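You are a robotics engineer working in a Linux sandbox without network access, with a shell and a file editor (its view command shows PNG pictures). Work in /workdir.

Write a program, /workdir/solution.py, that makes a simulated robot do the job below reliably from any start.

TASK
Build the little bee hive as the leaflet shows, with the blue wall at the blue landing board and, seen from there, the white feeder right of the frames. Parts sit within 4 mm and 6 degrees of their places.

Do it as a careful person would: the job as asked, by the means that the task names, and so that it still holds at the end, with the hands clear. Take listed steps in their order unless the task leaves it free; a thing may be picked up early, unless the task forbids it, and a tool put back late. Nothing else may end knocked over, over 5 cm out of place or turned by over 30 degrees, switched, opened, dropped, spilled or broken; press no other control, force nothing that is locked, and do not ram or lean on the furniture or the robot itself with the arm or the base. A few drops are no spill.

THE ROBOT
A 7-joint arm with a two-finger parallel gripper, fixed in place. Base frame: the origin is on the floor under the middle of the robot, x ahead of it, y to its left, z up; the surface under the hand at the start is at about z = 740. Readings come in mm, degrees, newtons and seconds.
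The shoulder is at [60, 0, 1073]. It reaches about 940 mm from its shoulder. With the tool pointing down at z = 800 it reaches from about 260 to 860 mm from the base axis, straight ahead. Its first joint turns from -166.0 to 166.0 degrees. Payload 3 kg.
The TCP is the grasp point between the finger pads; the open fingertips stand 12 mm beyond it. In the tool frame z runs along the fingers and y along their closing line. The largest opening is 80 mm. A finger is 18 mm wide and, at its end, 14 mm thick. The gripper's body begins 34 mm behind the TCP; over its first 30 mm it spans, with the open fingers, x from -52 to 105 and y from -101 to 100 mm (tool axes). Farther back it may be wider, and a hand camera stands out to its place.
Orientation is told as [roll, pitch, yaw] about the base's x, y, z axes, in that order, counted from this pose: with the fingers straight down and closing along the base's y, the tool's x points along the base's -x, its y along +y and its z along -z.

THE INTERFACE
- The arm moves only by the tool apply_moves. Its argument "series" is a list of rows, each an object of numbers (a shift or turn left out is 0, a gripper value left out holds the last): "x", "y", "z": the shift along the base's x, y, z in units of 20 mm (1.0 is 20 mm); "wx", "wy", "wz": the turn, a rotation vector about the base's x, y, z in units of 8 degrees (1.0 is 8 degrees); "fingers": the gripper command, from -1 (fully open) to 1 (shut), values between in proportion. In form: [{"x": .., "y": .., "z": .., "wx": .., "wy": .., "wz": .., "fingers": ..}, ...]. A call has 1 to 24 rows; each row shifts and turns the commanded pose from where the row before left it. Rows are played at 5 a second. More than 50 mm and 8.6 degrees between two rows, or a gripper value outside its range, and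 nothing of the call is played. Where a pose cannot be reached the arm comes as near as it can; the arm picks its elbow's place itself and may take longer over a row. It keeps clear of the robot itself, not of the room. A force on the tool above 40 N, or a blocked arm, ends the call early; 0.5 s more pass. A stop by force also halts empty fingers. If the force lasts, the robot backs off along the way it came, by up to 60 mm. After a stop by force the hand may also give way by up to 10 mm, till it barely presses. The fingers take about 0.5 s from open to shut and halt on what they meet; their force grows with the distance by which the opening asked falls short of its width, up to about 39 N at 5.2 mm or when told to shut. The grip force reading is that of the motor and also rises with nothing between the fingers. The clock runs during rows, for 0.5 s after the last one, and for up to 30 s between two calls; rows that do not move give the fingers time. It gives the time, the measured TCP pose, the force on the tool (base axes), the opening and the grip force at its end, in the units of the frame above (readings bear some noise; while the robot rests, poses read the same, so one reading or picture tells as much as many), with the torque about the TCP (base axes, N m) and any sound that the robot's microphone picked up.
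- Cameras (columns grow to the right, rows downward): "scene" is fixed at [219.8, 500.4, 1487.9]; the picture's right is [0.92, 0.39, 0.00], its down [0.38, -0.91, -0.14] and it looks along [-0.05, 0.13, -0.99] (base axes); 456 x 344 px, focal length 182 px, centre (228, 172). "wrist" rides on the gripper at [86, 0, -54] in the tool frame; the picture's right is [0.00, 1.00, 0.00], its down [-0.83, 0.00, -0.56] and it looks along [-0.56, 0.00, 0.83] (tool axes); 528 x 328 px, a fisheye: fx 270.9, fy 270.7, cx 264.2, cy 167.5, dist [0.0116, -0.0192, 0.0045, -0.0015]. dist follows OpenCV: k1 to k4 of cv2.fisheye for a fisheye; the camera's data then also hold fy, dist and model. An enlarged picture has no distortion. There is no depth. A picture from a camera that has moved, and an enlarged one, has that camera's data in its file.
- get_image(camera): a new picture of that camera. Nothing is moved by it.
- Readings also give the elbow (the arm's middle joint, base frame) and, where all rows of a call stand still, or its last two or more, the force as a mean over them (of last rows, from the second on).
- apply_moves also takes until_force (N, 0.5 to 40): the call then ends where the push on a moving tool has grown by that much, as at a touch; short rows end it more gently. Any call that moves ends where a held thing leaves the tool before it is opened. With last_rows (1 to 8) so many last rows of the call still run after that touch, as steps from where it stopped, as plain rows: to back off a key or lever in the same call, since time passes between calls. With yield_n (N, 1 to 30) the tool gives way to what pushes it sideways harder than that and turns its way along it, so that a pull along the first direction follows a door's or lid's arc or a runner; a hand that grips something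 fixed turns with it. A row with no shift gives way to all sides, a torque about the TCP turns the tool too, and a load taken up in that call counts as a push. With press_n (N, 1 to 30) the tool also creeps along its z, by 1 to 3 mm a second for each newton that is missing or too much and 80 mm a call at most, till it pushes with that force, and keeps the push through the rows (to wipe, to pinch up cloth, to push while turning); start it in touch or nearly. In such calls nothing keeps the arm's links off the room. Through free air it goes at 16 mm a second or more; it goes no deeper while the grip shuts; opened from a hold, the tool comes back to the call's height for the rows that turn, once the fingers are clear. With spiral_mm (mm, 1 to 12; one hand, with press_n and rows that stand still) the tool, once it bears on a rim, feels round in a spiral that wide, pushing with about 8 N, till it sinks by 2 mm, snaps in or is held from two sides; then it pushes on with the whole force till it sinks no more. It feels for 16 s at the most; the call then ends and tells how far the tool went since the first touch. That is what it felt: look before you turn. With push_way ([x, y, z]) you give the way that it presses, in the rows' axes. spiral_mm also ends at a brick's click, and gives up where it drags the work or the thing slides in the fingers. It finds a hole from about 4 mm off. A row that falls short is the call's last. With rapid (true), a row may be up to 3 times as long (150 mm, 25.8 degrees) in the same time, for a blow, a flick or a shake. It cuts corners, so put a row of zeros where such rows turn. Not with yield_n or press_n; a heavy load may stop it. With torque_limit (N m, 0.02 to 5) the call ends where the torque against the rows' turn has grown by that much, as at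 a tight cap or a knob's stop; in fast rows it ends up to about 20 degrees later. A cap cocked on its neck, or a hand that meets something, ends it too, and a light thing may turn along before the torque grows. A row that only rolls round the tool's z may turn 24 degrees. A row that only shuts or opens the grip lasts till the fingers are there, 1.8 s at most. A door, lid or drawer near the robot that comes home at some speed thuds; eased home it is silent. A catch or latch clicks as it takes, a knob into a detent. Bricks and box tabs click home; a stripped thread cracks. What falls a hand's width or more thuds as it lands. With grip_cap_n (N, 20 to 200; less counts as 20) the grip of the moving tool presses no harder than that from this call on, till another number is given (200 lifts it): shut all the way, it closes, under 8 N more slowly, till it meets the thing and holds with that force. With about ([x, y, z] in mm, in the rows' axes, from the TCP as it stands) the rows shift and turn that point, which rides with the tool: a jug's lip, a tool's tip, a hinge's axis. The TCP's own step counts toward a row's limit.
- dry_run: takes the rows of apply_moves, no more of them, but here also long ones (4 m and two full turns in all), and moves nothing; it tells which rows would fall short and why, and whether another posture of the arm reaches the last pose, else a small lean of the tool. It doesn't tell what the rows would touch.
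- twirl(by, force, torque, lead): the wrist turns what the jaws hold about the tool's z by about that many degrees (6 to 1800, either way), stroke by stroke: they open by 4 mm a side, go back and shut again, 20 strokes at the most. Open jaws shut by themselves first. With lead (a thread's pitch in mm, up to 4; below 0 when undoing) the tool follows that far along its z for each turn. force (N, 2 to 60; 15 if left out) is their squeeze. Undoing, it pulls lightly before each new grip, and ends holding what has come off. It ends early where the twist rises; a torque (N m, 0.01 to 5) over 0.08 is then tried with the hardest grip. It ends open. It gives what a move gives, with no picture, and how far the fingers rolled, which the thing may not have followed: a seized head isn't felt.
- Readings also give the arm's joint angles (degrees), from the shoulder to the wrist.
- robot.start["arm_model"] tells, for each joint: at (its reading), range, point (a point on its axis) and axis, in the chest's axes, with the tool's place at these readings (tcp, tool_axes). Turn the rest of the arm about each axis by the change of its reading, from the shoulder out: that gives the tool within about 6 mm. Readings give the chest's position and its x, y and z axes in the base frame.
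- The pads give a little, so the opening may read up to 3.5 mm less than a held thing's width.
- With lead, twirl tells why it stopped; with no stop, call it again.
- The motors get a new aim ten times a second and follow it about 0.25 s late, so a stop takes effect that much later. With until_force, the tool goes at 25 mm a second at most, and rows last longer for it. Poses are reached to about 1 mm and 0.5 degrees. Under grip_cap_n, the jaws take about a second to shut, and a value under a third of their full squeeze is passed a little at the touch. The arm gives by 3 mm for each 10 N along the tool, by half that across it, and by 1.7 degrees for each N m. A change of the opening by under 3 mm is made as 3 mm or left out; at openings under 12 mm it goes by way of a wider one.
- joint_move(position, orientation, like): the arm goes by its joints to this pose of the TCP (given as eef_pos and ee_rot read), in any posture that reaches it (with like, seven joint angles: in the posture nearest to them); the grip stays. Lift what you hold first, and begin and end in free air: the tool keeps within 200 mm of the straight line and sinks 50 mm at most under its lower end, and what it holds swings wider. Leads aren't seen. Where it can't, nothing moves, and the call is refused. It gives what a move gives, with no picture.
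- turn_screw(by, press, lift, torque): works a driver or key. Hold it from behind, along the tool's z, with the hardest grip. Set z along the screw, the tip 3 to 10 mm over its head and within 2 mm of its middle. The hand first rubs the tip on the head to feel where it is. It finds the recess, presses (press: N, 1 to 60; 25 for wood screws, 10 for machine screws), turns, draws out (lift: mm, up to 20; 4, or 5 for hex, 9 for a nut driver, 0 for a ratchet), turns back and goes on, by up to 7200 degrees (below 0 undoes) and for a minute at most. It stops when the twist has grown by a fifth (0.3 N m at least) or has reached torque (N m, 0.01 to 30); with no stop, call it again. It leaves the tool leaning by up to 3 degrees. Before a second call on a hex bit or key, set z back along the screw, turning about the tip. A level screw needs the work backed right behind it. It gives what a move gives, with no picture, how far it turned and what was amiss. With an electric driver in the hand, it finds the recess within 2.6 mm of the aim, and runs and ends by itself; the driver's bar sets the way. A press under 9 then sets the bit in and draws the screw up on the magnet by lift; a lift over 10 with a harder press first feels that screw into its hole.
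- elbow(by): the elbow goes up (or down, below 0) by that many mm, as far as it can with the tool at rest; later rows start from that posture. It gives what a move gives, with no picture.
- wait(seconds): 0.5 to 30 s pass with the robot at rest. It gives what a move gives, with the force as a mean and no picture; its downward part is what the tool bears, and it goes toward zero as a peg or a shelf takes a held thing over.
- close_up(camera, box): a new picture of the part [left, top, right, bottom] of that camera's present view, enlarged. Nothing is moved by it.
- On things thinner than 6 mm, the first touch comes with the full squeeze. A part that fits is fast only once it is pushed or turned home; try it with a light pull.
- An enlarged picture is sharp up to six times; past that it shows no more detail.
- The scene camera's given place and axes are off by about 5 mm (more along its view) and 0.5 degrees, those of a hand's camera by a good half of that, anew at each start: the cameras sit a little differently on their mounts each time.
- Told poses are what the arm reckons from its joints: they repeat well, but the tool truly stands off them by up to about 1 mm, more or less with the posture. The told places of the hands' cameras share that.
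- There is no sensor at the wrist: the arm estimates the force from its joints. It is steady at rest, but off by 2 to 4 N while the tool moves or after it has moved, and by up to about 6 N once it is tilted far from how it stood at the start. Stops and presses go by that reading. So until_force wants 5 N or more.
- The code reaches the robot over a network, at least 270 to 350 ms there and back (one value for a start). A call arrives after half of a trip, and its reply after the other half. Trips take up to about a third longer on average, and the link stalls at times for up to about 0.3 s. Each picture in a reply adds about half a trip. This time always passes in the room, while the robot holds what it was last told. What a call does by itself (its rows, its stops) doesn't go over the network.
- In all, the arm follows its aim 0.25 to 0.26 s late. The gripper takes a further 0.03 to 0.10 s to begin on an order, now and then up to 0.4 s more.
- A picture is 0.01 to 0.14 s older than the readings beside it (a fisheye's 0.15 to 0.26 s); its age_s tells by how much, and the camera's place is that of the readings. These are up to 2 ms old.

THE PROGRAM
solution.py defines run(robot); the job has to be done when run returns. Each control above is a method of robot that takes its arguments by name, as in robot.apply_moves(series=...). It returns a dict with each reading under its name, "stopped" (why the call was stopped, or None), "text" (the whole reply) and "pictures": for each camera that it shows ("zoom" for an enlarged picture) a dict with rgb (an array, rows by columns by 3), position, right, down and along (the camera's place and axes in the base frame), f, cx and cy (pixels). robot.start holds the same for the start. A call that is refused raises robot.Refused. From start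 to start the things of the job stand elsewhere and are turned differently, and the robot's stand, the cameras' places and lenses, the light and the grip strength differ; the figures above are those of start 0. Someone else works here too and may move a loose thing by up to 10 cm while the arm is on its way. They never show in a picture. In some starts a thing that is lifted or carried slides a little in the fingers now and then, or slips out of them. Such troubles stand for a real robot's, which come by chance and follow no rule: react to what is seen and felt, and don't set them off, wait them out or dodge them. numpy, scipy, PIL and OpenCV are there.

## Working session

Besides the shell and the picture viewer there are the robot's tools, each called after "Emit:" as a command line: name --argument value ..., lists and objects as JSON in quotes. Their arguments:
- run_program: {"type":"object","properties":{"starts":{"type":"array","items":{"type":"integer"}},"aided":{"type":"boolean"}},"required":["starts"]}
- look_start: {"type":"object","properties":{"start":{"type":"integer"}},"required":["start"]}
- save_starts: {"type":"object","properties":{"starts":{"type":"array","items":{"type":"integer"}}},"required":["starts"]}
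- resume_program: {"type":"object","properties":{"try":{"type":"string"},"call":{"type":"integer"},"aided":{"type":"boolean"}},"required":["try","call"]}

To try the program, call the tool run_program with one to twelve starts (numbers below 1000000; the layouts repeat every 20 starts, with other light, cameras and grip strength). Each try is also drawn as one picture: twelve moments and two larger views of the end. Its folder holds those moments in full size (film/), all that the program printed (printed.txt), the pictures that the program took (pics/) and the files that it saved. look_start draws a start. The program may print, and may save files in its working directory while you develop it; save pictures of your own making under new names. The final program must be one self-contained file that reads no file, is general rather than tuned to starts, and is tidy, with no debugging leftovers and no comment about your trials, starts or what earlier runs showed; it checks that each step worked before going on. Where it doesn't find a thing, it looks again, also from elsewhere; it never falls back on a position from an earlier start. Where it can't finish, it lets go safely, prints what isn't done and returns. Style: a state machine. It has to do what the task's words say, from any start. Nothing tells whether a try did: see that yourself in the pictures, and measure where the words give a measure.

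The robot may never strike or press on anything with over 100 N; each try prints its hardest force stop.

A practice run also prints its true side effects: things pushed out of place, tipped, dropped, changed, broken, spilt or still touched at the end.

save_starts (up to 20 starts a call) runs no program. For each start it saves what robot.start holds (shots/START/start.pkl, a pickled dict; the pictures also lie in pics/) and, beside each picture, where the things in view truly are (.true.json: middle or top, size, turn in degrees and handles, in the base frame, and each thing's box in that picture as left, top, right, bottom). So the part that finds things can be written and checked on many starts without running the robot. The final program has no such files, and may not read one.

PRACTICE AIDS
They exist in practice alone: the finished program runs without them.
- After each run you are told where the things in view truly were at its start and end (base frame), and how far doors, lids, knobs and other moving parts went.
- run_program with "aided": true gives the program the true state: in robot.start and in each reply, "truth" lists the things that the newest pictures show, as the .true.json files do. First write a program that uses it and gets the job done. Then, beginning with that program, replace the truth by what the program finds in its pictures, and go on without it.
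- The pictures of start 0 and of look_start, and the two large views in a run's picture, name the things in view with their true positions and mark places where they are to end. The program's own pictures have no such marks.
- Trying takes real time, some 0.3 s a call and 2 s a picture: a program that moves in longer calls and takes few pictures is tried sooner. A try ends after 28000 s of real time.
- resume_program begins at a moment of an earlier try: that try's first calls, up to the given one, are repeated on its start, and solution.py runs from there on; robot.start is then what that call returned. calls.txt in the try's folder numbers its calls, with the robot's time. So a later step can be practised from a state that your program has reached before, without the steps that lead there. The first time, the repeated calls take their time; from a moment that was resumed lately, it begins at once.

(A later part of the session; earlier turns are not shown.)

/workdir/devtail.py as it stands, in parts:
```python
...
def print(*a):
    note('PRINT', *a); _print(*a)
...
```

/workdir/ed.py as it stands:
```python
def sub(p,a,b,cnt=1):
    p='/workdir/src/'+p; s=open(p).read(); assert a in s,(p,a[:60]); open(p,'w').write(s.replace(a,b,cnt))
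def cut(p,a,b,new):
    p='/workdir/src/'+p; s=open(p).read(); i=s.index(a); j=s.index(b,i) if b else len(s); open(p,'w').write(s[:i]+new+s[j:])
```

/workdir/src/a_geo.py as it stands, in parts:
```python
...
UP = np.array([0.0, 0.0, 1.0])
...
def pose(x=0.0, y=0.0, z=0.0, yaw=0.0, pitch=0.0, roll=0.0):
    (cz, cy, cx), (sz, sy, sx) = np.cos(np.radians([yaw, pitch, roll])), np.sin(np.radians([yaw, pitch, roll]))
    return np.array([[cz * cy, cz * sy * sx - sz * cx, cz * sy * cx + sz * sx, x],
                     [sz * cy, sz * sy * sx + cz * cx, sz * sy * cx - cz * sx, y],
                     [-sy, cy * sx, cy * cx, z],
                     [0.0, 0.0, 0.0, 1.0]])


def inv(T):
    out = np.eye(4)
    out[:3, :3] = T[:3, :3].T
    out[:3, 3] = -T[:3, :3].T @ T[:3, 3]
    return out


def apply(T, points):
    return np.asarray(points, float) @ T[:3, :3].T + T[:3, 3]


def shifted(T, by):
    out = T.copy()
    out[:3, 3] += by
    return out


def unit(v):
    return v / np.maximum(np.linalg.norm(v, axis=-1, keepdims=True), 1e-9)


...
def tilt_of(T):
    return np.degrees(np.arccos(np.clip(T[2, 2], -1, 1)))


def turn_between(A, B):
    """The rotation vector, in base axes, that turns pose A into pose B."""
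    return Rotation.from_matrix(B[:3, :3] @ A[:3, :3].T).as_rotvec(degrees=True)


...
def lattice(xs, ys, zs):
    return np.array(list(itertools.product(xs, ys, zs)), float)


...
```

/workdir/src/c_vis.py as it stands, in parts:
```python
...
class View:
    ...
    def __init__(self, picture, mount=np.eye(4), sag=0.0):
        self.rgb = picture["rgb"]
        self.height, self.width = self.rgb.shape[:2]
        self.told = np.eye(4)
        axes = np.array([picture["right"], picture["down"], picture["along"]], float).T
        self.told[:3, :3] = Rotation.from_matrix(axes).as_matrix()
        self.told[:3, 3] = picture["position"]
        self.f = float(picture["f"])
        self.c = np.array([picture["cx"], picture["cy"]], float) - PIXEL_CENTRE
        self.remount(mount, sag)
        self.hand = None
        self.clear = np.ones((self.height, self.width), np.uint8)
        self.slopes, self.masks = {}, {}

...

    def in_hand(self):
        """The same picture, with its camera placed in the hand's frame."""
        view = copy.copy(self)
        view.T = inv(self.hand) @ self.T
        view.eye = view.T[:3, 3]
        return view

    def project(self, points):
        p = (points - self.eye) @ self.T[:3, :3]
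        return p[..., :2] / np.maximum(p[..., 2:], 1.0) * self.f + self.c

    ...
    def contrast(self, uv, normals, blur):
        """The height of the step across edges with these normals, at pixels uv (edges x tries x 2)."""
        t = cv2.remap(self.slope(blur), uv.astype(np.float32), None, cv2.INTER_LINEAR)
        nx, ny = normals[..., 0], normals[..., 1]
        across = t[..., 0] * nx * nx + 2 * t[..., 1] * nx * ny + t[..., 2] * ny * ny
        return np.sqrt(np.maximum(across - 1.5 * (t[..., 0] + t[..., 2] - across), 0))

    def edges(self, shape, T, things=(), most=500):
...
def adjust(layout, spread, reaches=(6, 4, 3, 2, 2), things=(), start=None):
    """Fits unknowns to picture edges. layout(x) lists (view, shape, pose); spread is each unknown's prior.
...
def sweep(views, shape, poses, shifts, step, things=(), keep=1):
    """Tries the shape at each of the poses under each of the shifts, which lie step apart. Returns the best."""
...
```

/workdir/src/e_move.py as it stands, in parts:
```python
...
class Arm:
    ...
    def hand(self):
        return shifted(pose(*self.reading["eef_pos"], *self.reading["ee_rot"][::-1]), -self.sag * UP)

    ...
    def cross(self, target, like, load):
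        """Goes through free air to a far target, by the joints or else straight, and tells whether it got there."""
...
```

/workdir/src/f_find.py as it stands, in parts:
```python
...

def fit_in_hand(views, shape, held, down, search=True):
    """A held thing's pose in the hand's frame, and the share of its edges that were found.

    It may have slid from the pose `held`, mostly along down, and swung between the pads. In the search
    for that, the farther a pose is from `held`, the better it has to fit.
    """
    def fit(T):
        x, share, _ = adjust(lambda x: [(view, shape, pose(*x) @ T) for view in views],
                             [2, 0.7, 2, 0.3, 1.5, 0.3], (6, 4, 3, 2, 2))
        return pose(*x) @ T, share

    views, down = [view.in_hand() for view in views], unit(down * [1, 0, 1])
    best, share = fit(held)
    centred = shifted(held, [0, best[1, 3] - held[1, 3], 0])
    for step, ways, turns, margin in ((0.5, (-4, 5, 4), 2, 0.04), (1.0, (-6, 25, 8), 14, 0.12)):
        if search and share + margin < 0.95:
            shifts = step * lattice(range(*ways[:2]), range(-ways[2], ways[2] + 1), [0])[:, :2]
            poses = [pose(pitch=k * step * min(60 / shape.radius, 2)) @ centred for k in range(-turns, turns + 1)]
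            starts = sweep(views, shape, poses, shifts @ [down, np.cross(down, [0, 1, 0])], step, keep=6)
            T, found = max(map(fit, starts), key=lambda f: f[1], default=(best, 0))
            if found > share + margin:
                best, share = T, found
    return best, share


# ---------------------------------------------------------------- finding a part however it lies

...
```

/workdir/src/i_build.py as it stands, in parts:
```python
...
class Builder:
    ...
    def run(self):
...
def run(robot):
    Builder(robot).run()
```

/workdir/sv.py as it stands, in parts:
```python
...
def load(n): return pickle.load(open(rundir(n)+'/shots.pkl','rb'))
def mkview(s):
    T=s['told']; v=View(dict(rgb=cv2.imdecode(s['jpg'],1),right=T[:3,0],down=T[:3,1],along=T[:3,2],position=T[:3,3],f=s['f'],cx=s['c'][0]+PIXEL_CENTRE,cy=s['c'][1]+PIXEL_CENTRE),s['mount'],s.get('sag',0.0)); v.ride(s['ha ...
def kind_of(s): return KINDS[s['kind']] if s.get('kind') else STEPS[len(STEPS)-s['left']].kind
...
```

View /workdir/pics/m.png

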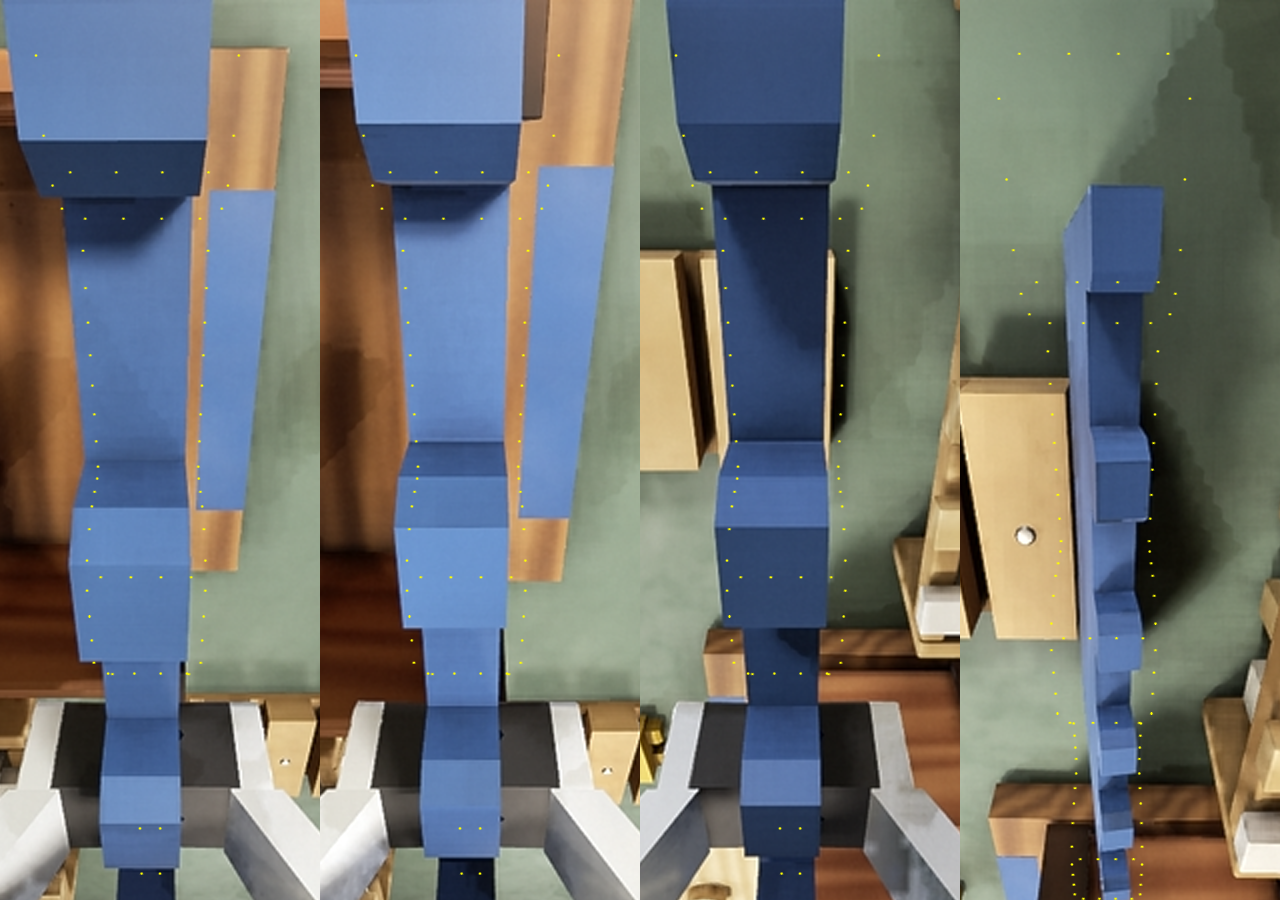

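```bash
cd /workdir && export OMP_NUM_THREADS=1 && cat > e1.py <<'EOF'
from ed import *
sub('c_vis.py','''        self.hand = None
''','''        self.hand = self.twin = None
''')
cut('c_vis.py','    def in_hand(','    def project','''    def in_hand(self, twin):
        """The picture with its camera placed in the hand's frame, and with only the edges that its twin shows too."""
        view = copy.copy(self)
        view.T = inv(self.hand) @ self.T
        view.eye, view.twin = view.T[:3, 3], twin
        return view

''')
sub('c_vis.py','''        return np.sqrt(np.maximum(across - 1.5 * (t[..., 0] + t[..., 2] - across), 0))
''','''        height = np.sqrt(np.maximum(across - 1.5 * (t[..., 0] + t[..., 2] - across), 0))
        return height if self.twin is None else np.minimum(height, self.twin.contrast(uv, normals, blur))
''')
cut('f_find.py','def fit_in_hand','# ---------------------------------------------------------------- finding a part however','''def fit_in_hand(view, shape, held, down, search=True):
    """A held thing's pose in the hand's frame, and the share of its edges that were found.

    It may have slid from the pose `held` along down, and swung between the pads. In the search for
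    that, the less likely a pose is, the better it has to fit.
    """
    def fit(T):
        x, share, _ = adjust(lambda x: [(view, shape, pose(*x) @ T)], [2, 0.7, 2, 0.3, 1.0, 0.3], (6, 4, 3, 2, 2))
        return pose(*x) @ T, share

    def best_of(slides, turns, across, keep):
        poses = [shifted(pose(pitch=turn * min(60 / shape.radius, 2)) @ held, slide * down)
                 for slide in slides for turn in turns]
        shifts = lattice(np.arange(-2, 2.1, 0.8), np.arange(-across, across + 0.1, 0.8), np.arange(-1.6, 1.7, 0.8))
        starts = sweep([view], shape, poses, shifts @ [down, np.cross(down, [0, 1, 0]), [0, 1, 0]], 0.6, keep=keep)
        return max(map(fit, starts), key=lambda f: f[1], default=(held, 0))

    down = unit(down * [1, 0, 1])
    best, share = max(fit(held), best_of([0], [0], 1.6, 3), key=lambda f: f[1])
    depths = np.arange(0, 25, 4.8)
    for slides, turns, across, margin in ((depths, [0], 1.6, 0.04), (depths, range(-10, 11), 6.4, 0.15)):
        if search and share + margin < 0.95:
            T, found = best_of(slides, turns, across, 6)
            if found > share + margin:
                best, share = T, found
    return best, share


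''')
EOF
python e1.py; cat > t44.py <<'EOF'
from sv import *
import time
def work(run):
    S=load(run); out=[]
    for i,s in enumerate(S[:-1]):
        if s['name']=='align' and S[i-1]['name']=='approach' and S[i+1]['name']=='align':
            k=kind_of(s)
            if not any(w in k.name for w in sys.argv[1].split(',')): continue
            ref=s['held']; foot=k.shape.corners[:,2].min()*UP; a,b=mkview(s),mkview(S[i+1]); t=time.time()
            looks,share=fit_in_hand(b.in_hand(a),k.shape,ref,-b.hand[2,:3]); d=apply(inv(ref)@looks,foot)-foot
            out.append(f"{run[-2:]}{i:4d} {k.name[:5]:5s} p{tilt_of(s['hand']):2.0f} {share:.2f}{d[0]:5.1f}{d[1]:5.1f}{d[2]:5.1f}{turn_between(ref,looks)[1]:5.1f} {time.time()-t:.0f}s")
    return out
from multiprocessing import Pool
with Pool(2) as p: L=sum(p.map(work,sys.argv[2:],1),[])
for i in range(0,len(L),3): print(' | '.join(L[i:i+3]))
EOF
python t44.py wall,frame,feeder,roof 020_start51 020_start52 020_start53 020_start54 020_start55 020_start56 020_start58 019_start45 019_start48
```

```text
51  50 notch p 0 0.78 -1.3 -0.3  0.2  0.4 2s | 51  56 end w p 0 0.84 -0.3 -0.1 -0.2  0.0 0s | 51  62 end w p 0 0.76  0.2 -0.2 -0.4 -0.1 1s
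51  68 blue  p 0 0.86  1.1  0.2 -0.4  0.4 0s | 51  86 frame p 0 0.91  0.1 -0.3  0.2  0.1 0s | 51  91 frame p 0 0.98  0.1 -0.3 -0.8  0.2 0s
51  96 frame p 0 0.94 -0.5 -0.3 -0.5  0.4 0s | 51 101 frame p 0 0.99  0.0 -0.4 -1.2 -0.1 0s | 51 106 feede p 0 0.90 -0.4 -0.4  0.0 -0.0 0s
51 127 roof  p15 0.97 -0.1 -0.2  0.1  0.2 0s | 52  52 notch p15 0.73  0.9  1.0  0.1  0.3 1s | 52  58 end w p 0 0.63 -1.9 -1.0 -0.4  0.5 1s
52  64 end w p 0 0.81 -0.5 -0.8  0.7 -0.1 0s | 52  70 blue  p 0 0.83 -1.0 -1.0  0.1 -0.1 0s | 52  78 blue  p 0 0.85 -0.1 -0.9 -1.8  0.1 0s
52  88 frame p 0 0.86  0.7 -1.0 -1.1  0.1 0s | 52  93 frame p 0 0.96  0.2 -1.1 -1.3 -0.1 0s | 52  98 frame p 0 0.94 -0.6 -1.1 -1.5  0.3 0s
52 103 frame p 0 0.86  1.4  1.0 -0.9  0.3 0s | 52 108 feede p 0 0.86  0.7  0.9 -0.1  0.1 0s | 52 133 roof  p15 0.91  0.9 -0.9  0.0  0.3 0s
53  55 notch p 0 0.85 -0.7 -0.7 -0.6 -0.0 0s | 53  61 end w p15 0.79 -1.4 -0.5  0.4 -0.3 1s | 53  67 end w p30 0.68 -0.6 -0.5 -0.7  0.3 1s
53  73 blue  p 0 0.81 -0.4  0.6 -0.3 -0.1 0s | 53  89 frame p 0 0.94 -1.5 -0.6  0.2  0.1 0s | 53  94 frame p 0 0.96 -0.4  0.5 -1.3  0.5 0s
53  99 frame p 0 0.94 -0.9  0.5 -0.6  0.2 0s | 53 104 frame p 0 0.96  0.2  0.5 -0.6  0.5 0s | 53 113 feede p 0 0.90 -0.2  0.5  0.4 -0.0 0s
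53 147 roof  p15 0.96 -0.2  0.5 -0.7  0.2 0s | 54  77 notch p 0 0.65  0.1 -0.6 -0.3  0.1 1s | 54  83 end w p 0 0.70 -2.7 -0.8 -2.1  1.2 1s
54  93 end w p 0 0.68  1.0 -0.5 -0.7 -0.4 1s | 54 103 blue  p15 0.91 -2.3  0.8 -1.0 -0.9 0s | 54 117 frame p 0 0.95 -0.8  0.8 -0.4 -0.2 0s
54 126 frame p 0 0.84 -0.1 -0.7 -2.0  0.6 0s | 54 135 frame p 0 0.87 -0.6 -0.6 -1.9  0.6 0s | 54 144 frame p 0 0.89  1.1  0.7 -2.5  1.0 0s
54 153 feede p 0 0.90  1.1  0.8 -0.2  0.3 0s | 54 177 roof  p14 0.84  2.4 -0.6 -0.2 -0.1 0s | 54 183 roof  p15 0.85  1.5 -0.0 -0.6  0.0 0s
54 189 roof  p15 0.85 -0.1 -0.4 -0.3 -0.0 0s | 55  49 notch p 0 0.79  0.7  0.4 -0.6  0.2 1s | 55  55 end w p30 0.85  0.1  0.6  1.1  0.1 0s
55  65 end w p30 0.68  1.0  0.7 -0.8  0.2 1s | 55  71 blue  p 0 0.82  0.8 -0.4  0.1 -0.1 0s | 55  89 frame p 0 0.78  2.0 -0.5 -1.3 -0.0 1s
55  94 frame p 0 0.75 -0.0 -0.6 -1.7  0.5 1s | 55  99 frame p 0 0.93  1.8 -0.6 -5.4 -0.6 0s | 55 110 frame p 0 0.74 -1.1 -0.4 -1.2  0.1 1s
55 115 frame p 0 0.79  0.0 -0.6 -0.4  0.4 1s | 55 120 feede p 0 0.78 -0.0 -0.6 -0.9  0.2 1s | 55 145 roof  p15 0.97  1.5 -0.4  0.4  0.1 0s
56  51 notch p 0 0.86 -0.4 -1.2  0.5  0.1 0s | 56  57 end w p 0 0.76 -2.7 -1.4 -1.9  1.2 2s | 56  63 end w p 0 0.81 -1.4  1.1 -0.9 -0.4 0s
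56  69 blue  p 0 0.88 -0.5  1.1 -0.4  0.4 0s | 56  81 frame p 0 0.91  0.4  1.4 -0.6  0.2 0s | 56  86 frame p 0 0.93  0.3 -1.4-16.7 -0.0 0s
56  97 frame p15 0.99 -1.0 -1.2  0.8  0.4 0s | 56 112 frame p 0 0.95  0.6 -1.3 -0.3 -0.0 0s | 56 117 frame p 0 0.96  0.4 -1.4 -1.3  0.1 0s
56 122 feede p 0 0.76  0.7 -1.2  0.0 -0.1 1s | 56 143 roof  p15 0.91  1.0 -1.1 -0.0 -0.2 0s | 56 172 roof  p 0 0.94  0.5 -0.9  1.9  0.7 0s
58  51 notch p 0 0.87 -1.0  0.3 -0.1  0.4 0s | 58  57 end w p 0 0.76  1.4  0.4  0.9 -0.3 1s | 58  67 end w p 0 0.74 -0.7 -0.2  0.4  0.0 2s
58  73 blue  p 0 0.81 -0.5  0.3 -0.1  0.4 0s | 58  89 frame p 0 0.95  0.1 -0.3 -0.8  0.7 0s | 58  94 frame p 0 0.98  1.0  0.3 -1.0 -0.0 0s
58  99 frame p 0 0.99 -0.7  0.3 -1.9  0.5 0s | 45  63 notch p 0 0.88 -1.8  1.0 -1.7 -0.4 0s | 45  69 end w p 0 0.66 -1.6 -1.1 -1.5  0.6 1s
45  79 end w p 0 0.76 -0.8  0.9 -0.7 -0.4 1s | 45  85 blue  p 0 0.86  0.2 -1.0 -0.7 -0.2 0s | 45  95 frame p15 1.00 -0.1 -1.2 -1.5  0.7 0s
45 104 frame p 0 0.87  1.4 -1.0 -2.3  0.3 0s | 45 109 frame p 0 0.91  0.8 -1.3 -1.9 -0.1 0s | 45 124 frame p 0 0.81 -0.8 -1.2 -1.9  1.1 0s
45 133 feede p 0 0.81  0.0 -1.1 -0.4 -0.2 0s | 45 152 roof  p28 0.97 -0.1  1.0 -1.2 -0.1 0s | 48  67 notch p15 0.88 -0.8  0.5-20.6 -0.2 0s
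48  73 end w p30 0.77  0.3  0.7  0.1  0.4 1s | 48  83 end w p40 0.85 -1.4  0.8  0.4 -0.4 0s | 48  89 blue  p 0 0.78  1.4 -0.7 -0.2 -0.4 2s
48  99 frame p 0 0.97 -0.1  0.8 -1.1 -0.1 0s | 48 104 frame p 0 0.97  0.6  0.7 -1.6  0.5 0s | 48 113 frame p 0 0.98  1.3 -0.9 -0.4 -0.4 0s
48 118 frame p15 0.98 -1.5 -0.8 -0.8  0.9 0s | 48 127 feede p 0 0.90  0.4 -0.7 -0.4  0.0 0s | 48 159 roof  p15 0.85 -1.0  0.4 -0.2  0.2 0s
```

```bash
cd /workdir && cat > solution.py <<'EOF'
def run(robot):
    print(robot.start["text"][:900])
EOF
awk '$2>576 && $2<592' runs/020_start55/calls.txt | head -12 | tr '\n' ';'; grep -A14 "^577 STATE slide" runs/020_start55/notes.txt | cut -c1-200
```

```text
329 577.2 s apply_moves;330 580.3 s apply_moves;331 581.5 s apply_moves;332 582.5 s apply_moves;333 583.5 s apply_moves;334 584.7 s apply_moves;335 585.6 s apply_moves;336 587.3 s joint_move;337 589.7 s apply_moves;338 590.7 s apply_moves;577 STATE slide
582 PRINT entrance block: the arm fell short
582 STATE recover
584 STATE search
587 PRINT entrance block: the arm was stopped: the force on the tool passed its limit at 40 N (the readings are from after the stop); the commanded pose is now the measured one
587 STATE recover
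590 STATE search
591 leg [32.71,31.39,-101.49,137.4,46.09,98.1,89.43]
593 leg [0.02,5.31,-67.58,134.15,31.04,91.84,59.95]
   shot 77
   shot 78
601 refused it found no way there; nothing moved [284.7,-175.5,1045.88] [-51.,-49.2,10.3,163.5,12.5,67.,71.4] [139.6,-272.74,1045.68] [0.,4.,9.15] [-57.38,-50.11,-13.54,163.8,-15.43,67.32,-69.]
   shot 79
   shot 80
609 seek 0.84 [253.76,-238.26,740.08] 46.35 0.57
```

Emit:
resume_program --try "020_start55" --call 335

```text
start 55: the program ran to its end; ended at 590 s after 0 calls; force stops 0; side effects: none; picture: runs/021_start55/film.png
truly, at the start (base frame, mm): hive floor board middle [435.0, -418.0, 752.0], turned -93.0 degrees; corner post middle [593.0, -310.0, 807.0], turned -90.0 degrees; corner post middle [593.0, -370.0, 807.0], turned 0.0 degrees; corner post middle [593.0, -430.0, 807.0], turned -90.0 degrees; corner post middle [593.0, -490.0, 807.0], turned 0.0 degrees; end wall middle [284.0, -120.0, 798.0], turned -90.0 degrees; end wall middle [330.0, -120.0, 798.0], turned -90.0 degrees; notched wall middle [376.0, -120.0, 798.0], turned -90.0 degrees; entrance wall middle [422.0, -120.0, 798.0], turned -90.0 degrees; comb frame middle [553.0, -16.0, 796.0], turned -90.0 degrees; comb frame middle [553.0, -63.0, 796.0], turned -90.0 degrees; comb frame middle [553.0, -110.0, 796.0], turned -90.0 degrees; comb frame middle [553.0, -157.0, 796.0], turned -90.0 degrees; syrup feeder middle [675.0, -203.0, 784.0], turned -176.0 degrees; entrance block middle [236.0, -257.0, 752.0], turned 86.0 degrees; crown board middle [359.0, -702.0, 751.0], turned -80.0 degrees
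truly, at the end (base frame, mm): hive floor board middle [434.0, -419.0, 752.0], turned -93.0 degrees; corner post middle [390.0, -316.0, 807.0], turned 87.0 degrees; corner post middle [521.0, -324.0, 807.0], turned -3.0 degrees; corner post middle [509.0, -523.0, 807.0], turned -93.0 degrees; corner post middle [378.0, -516.0, 807.0], turned 176.0 degrees; end wall middle [444.0, -520.0, 816.0], turned -4.0 degrees; end wall middle [455.0, -320.0, 816.0], turned -3.0 degrees; notched wall middle [381.0, -118.0, 798.0], turned -90.0 degrees; entrance wall middle [383.0, -416.0, 816.0], turned -93.0 degrees; comb frame middle [553.0, -16.0, 796.0], turned -90.0 degrees; comb frame middle [553.0, -63.0, 796.0], turned -90.0 degrees; comb frame middle [553.0, -110.0, 796.0], turned -90.0 degrees; comb frame middle [553.0, -157.0, 796.0], turned -90.0 degrees; syrup feeder middle [675.0, -203.0, 784.0], turned -176.0 degrees; entrance block middle [235.0, -257.0, 752.0], turned 33.0 degrees; crown board middle [359.0, -702.0, 751.0], turned -80.0 degrees
t: 589.7
eef_pos: [236.6, -260.8, 761.8]
ee_rot: [-0.3, 0.4, 123.1]
ft_force: [1.2, -0.7, 0.4]
torque: [0.0, 0.19, 0.13]
finger_gap: 80.0
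finger_force: 0.1
joint angles: [22.8, 35.5, -56.7, 158.2, 90.2, 29.0, 118.6]
elbow: [290.2, 22.0, 1304.1]
out of reach, approached as far as the arm can: row 1 (row 1: joint 7 at its end (1 is at the shoulder); short by 28.0 mm and 0.0 degrees)
joints allow a turn about the tool's z of: [0.0, -320.0]
chest position: [0.0, -0.1, 1072.9]
chest axes: [[1.0, 0.0, 0.0], [0.0, 1.0, 0.0001], [0.0, -0.0001, 1.0]]
```

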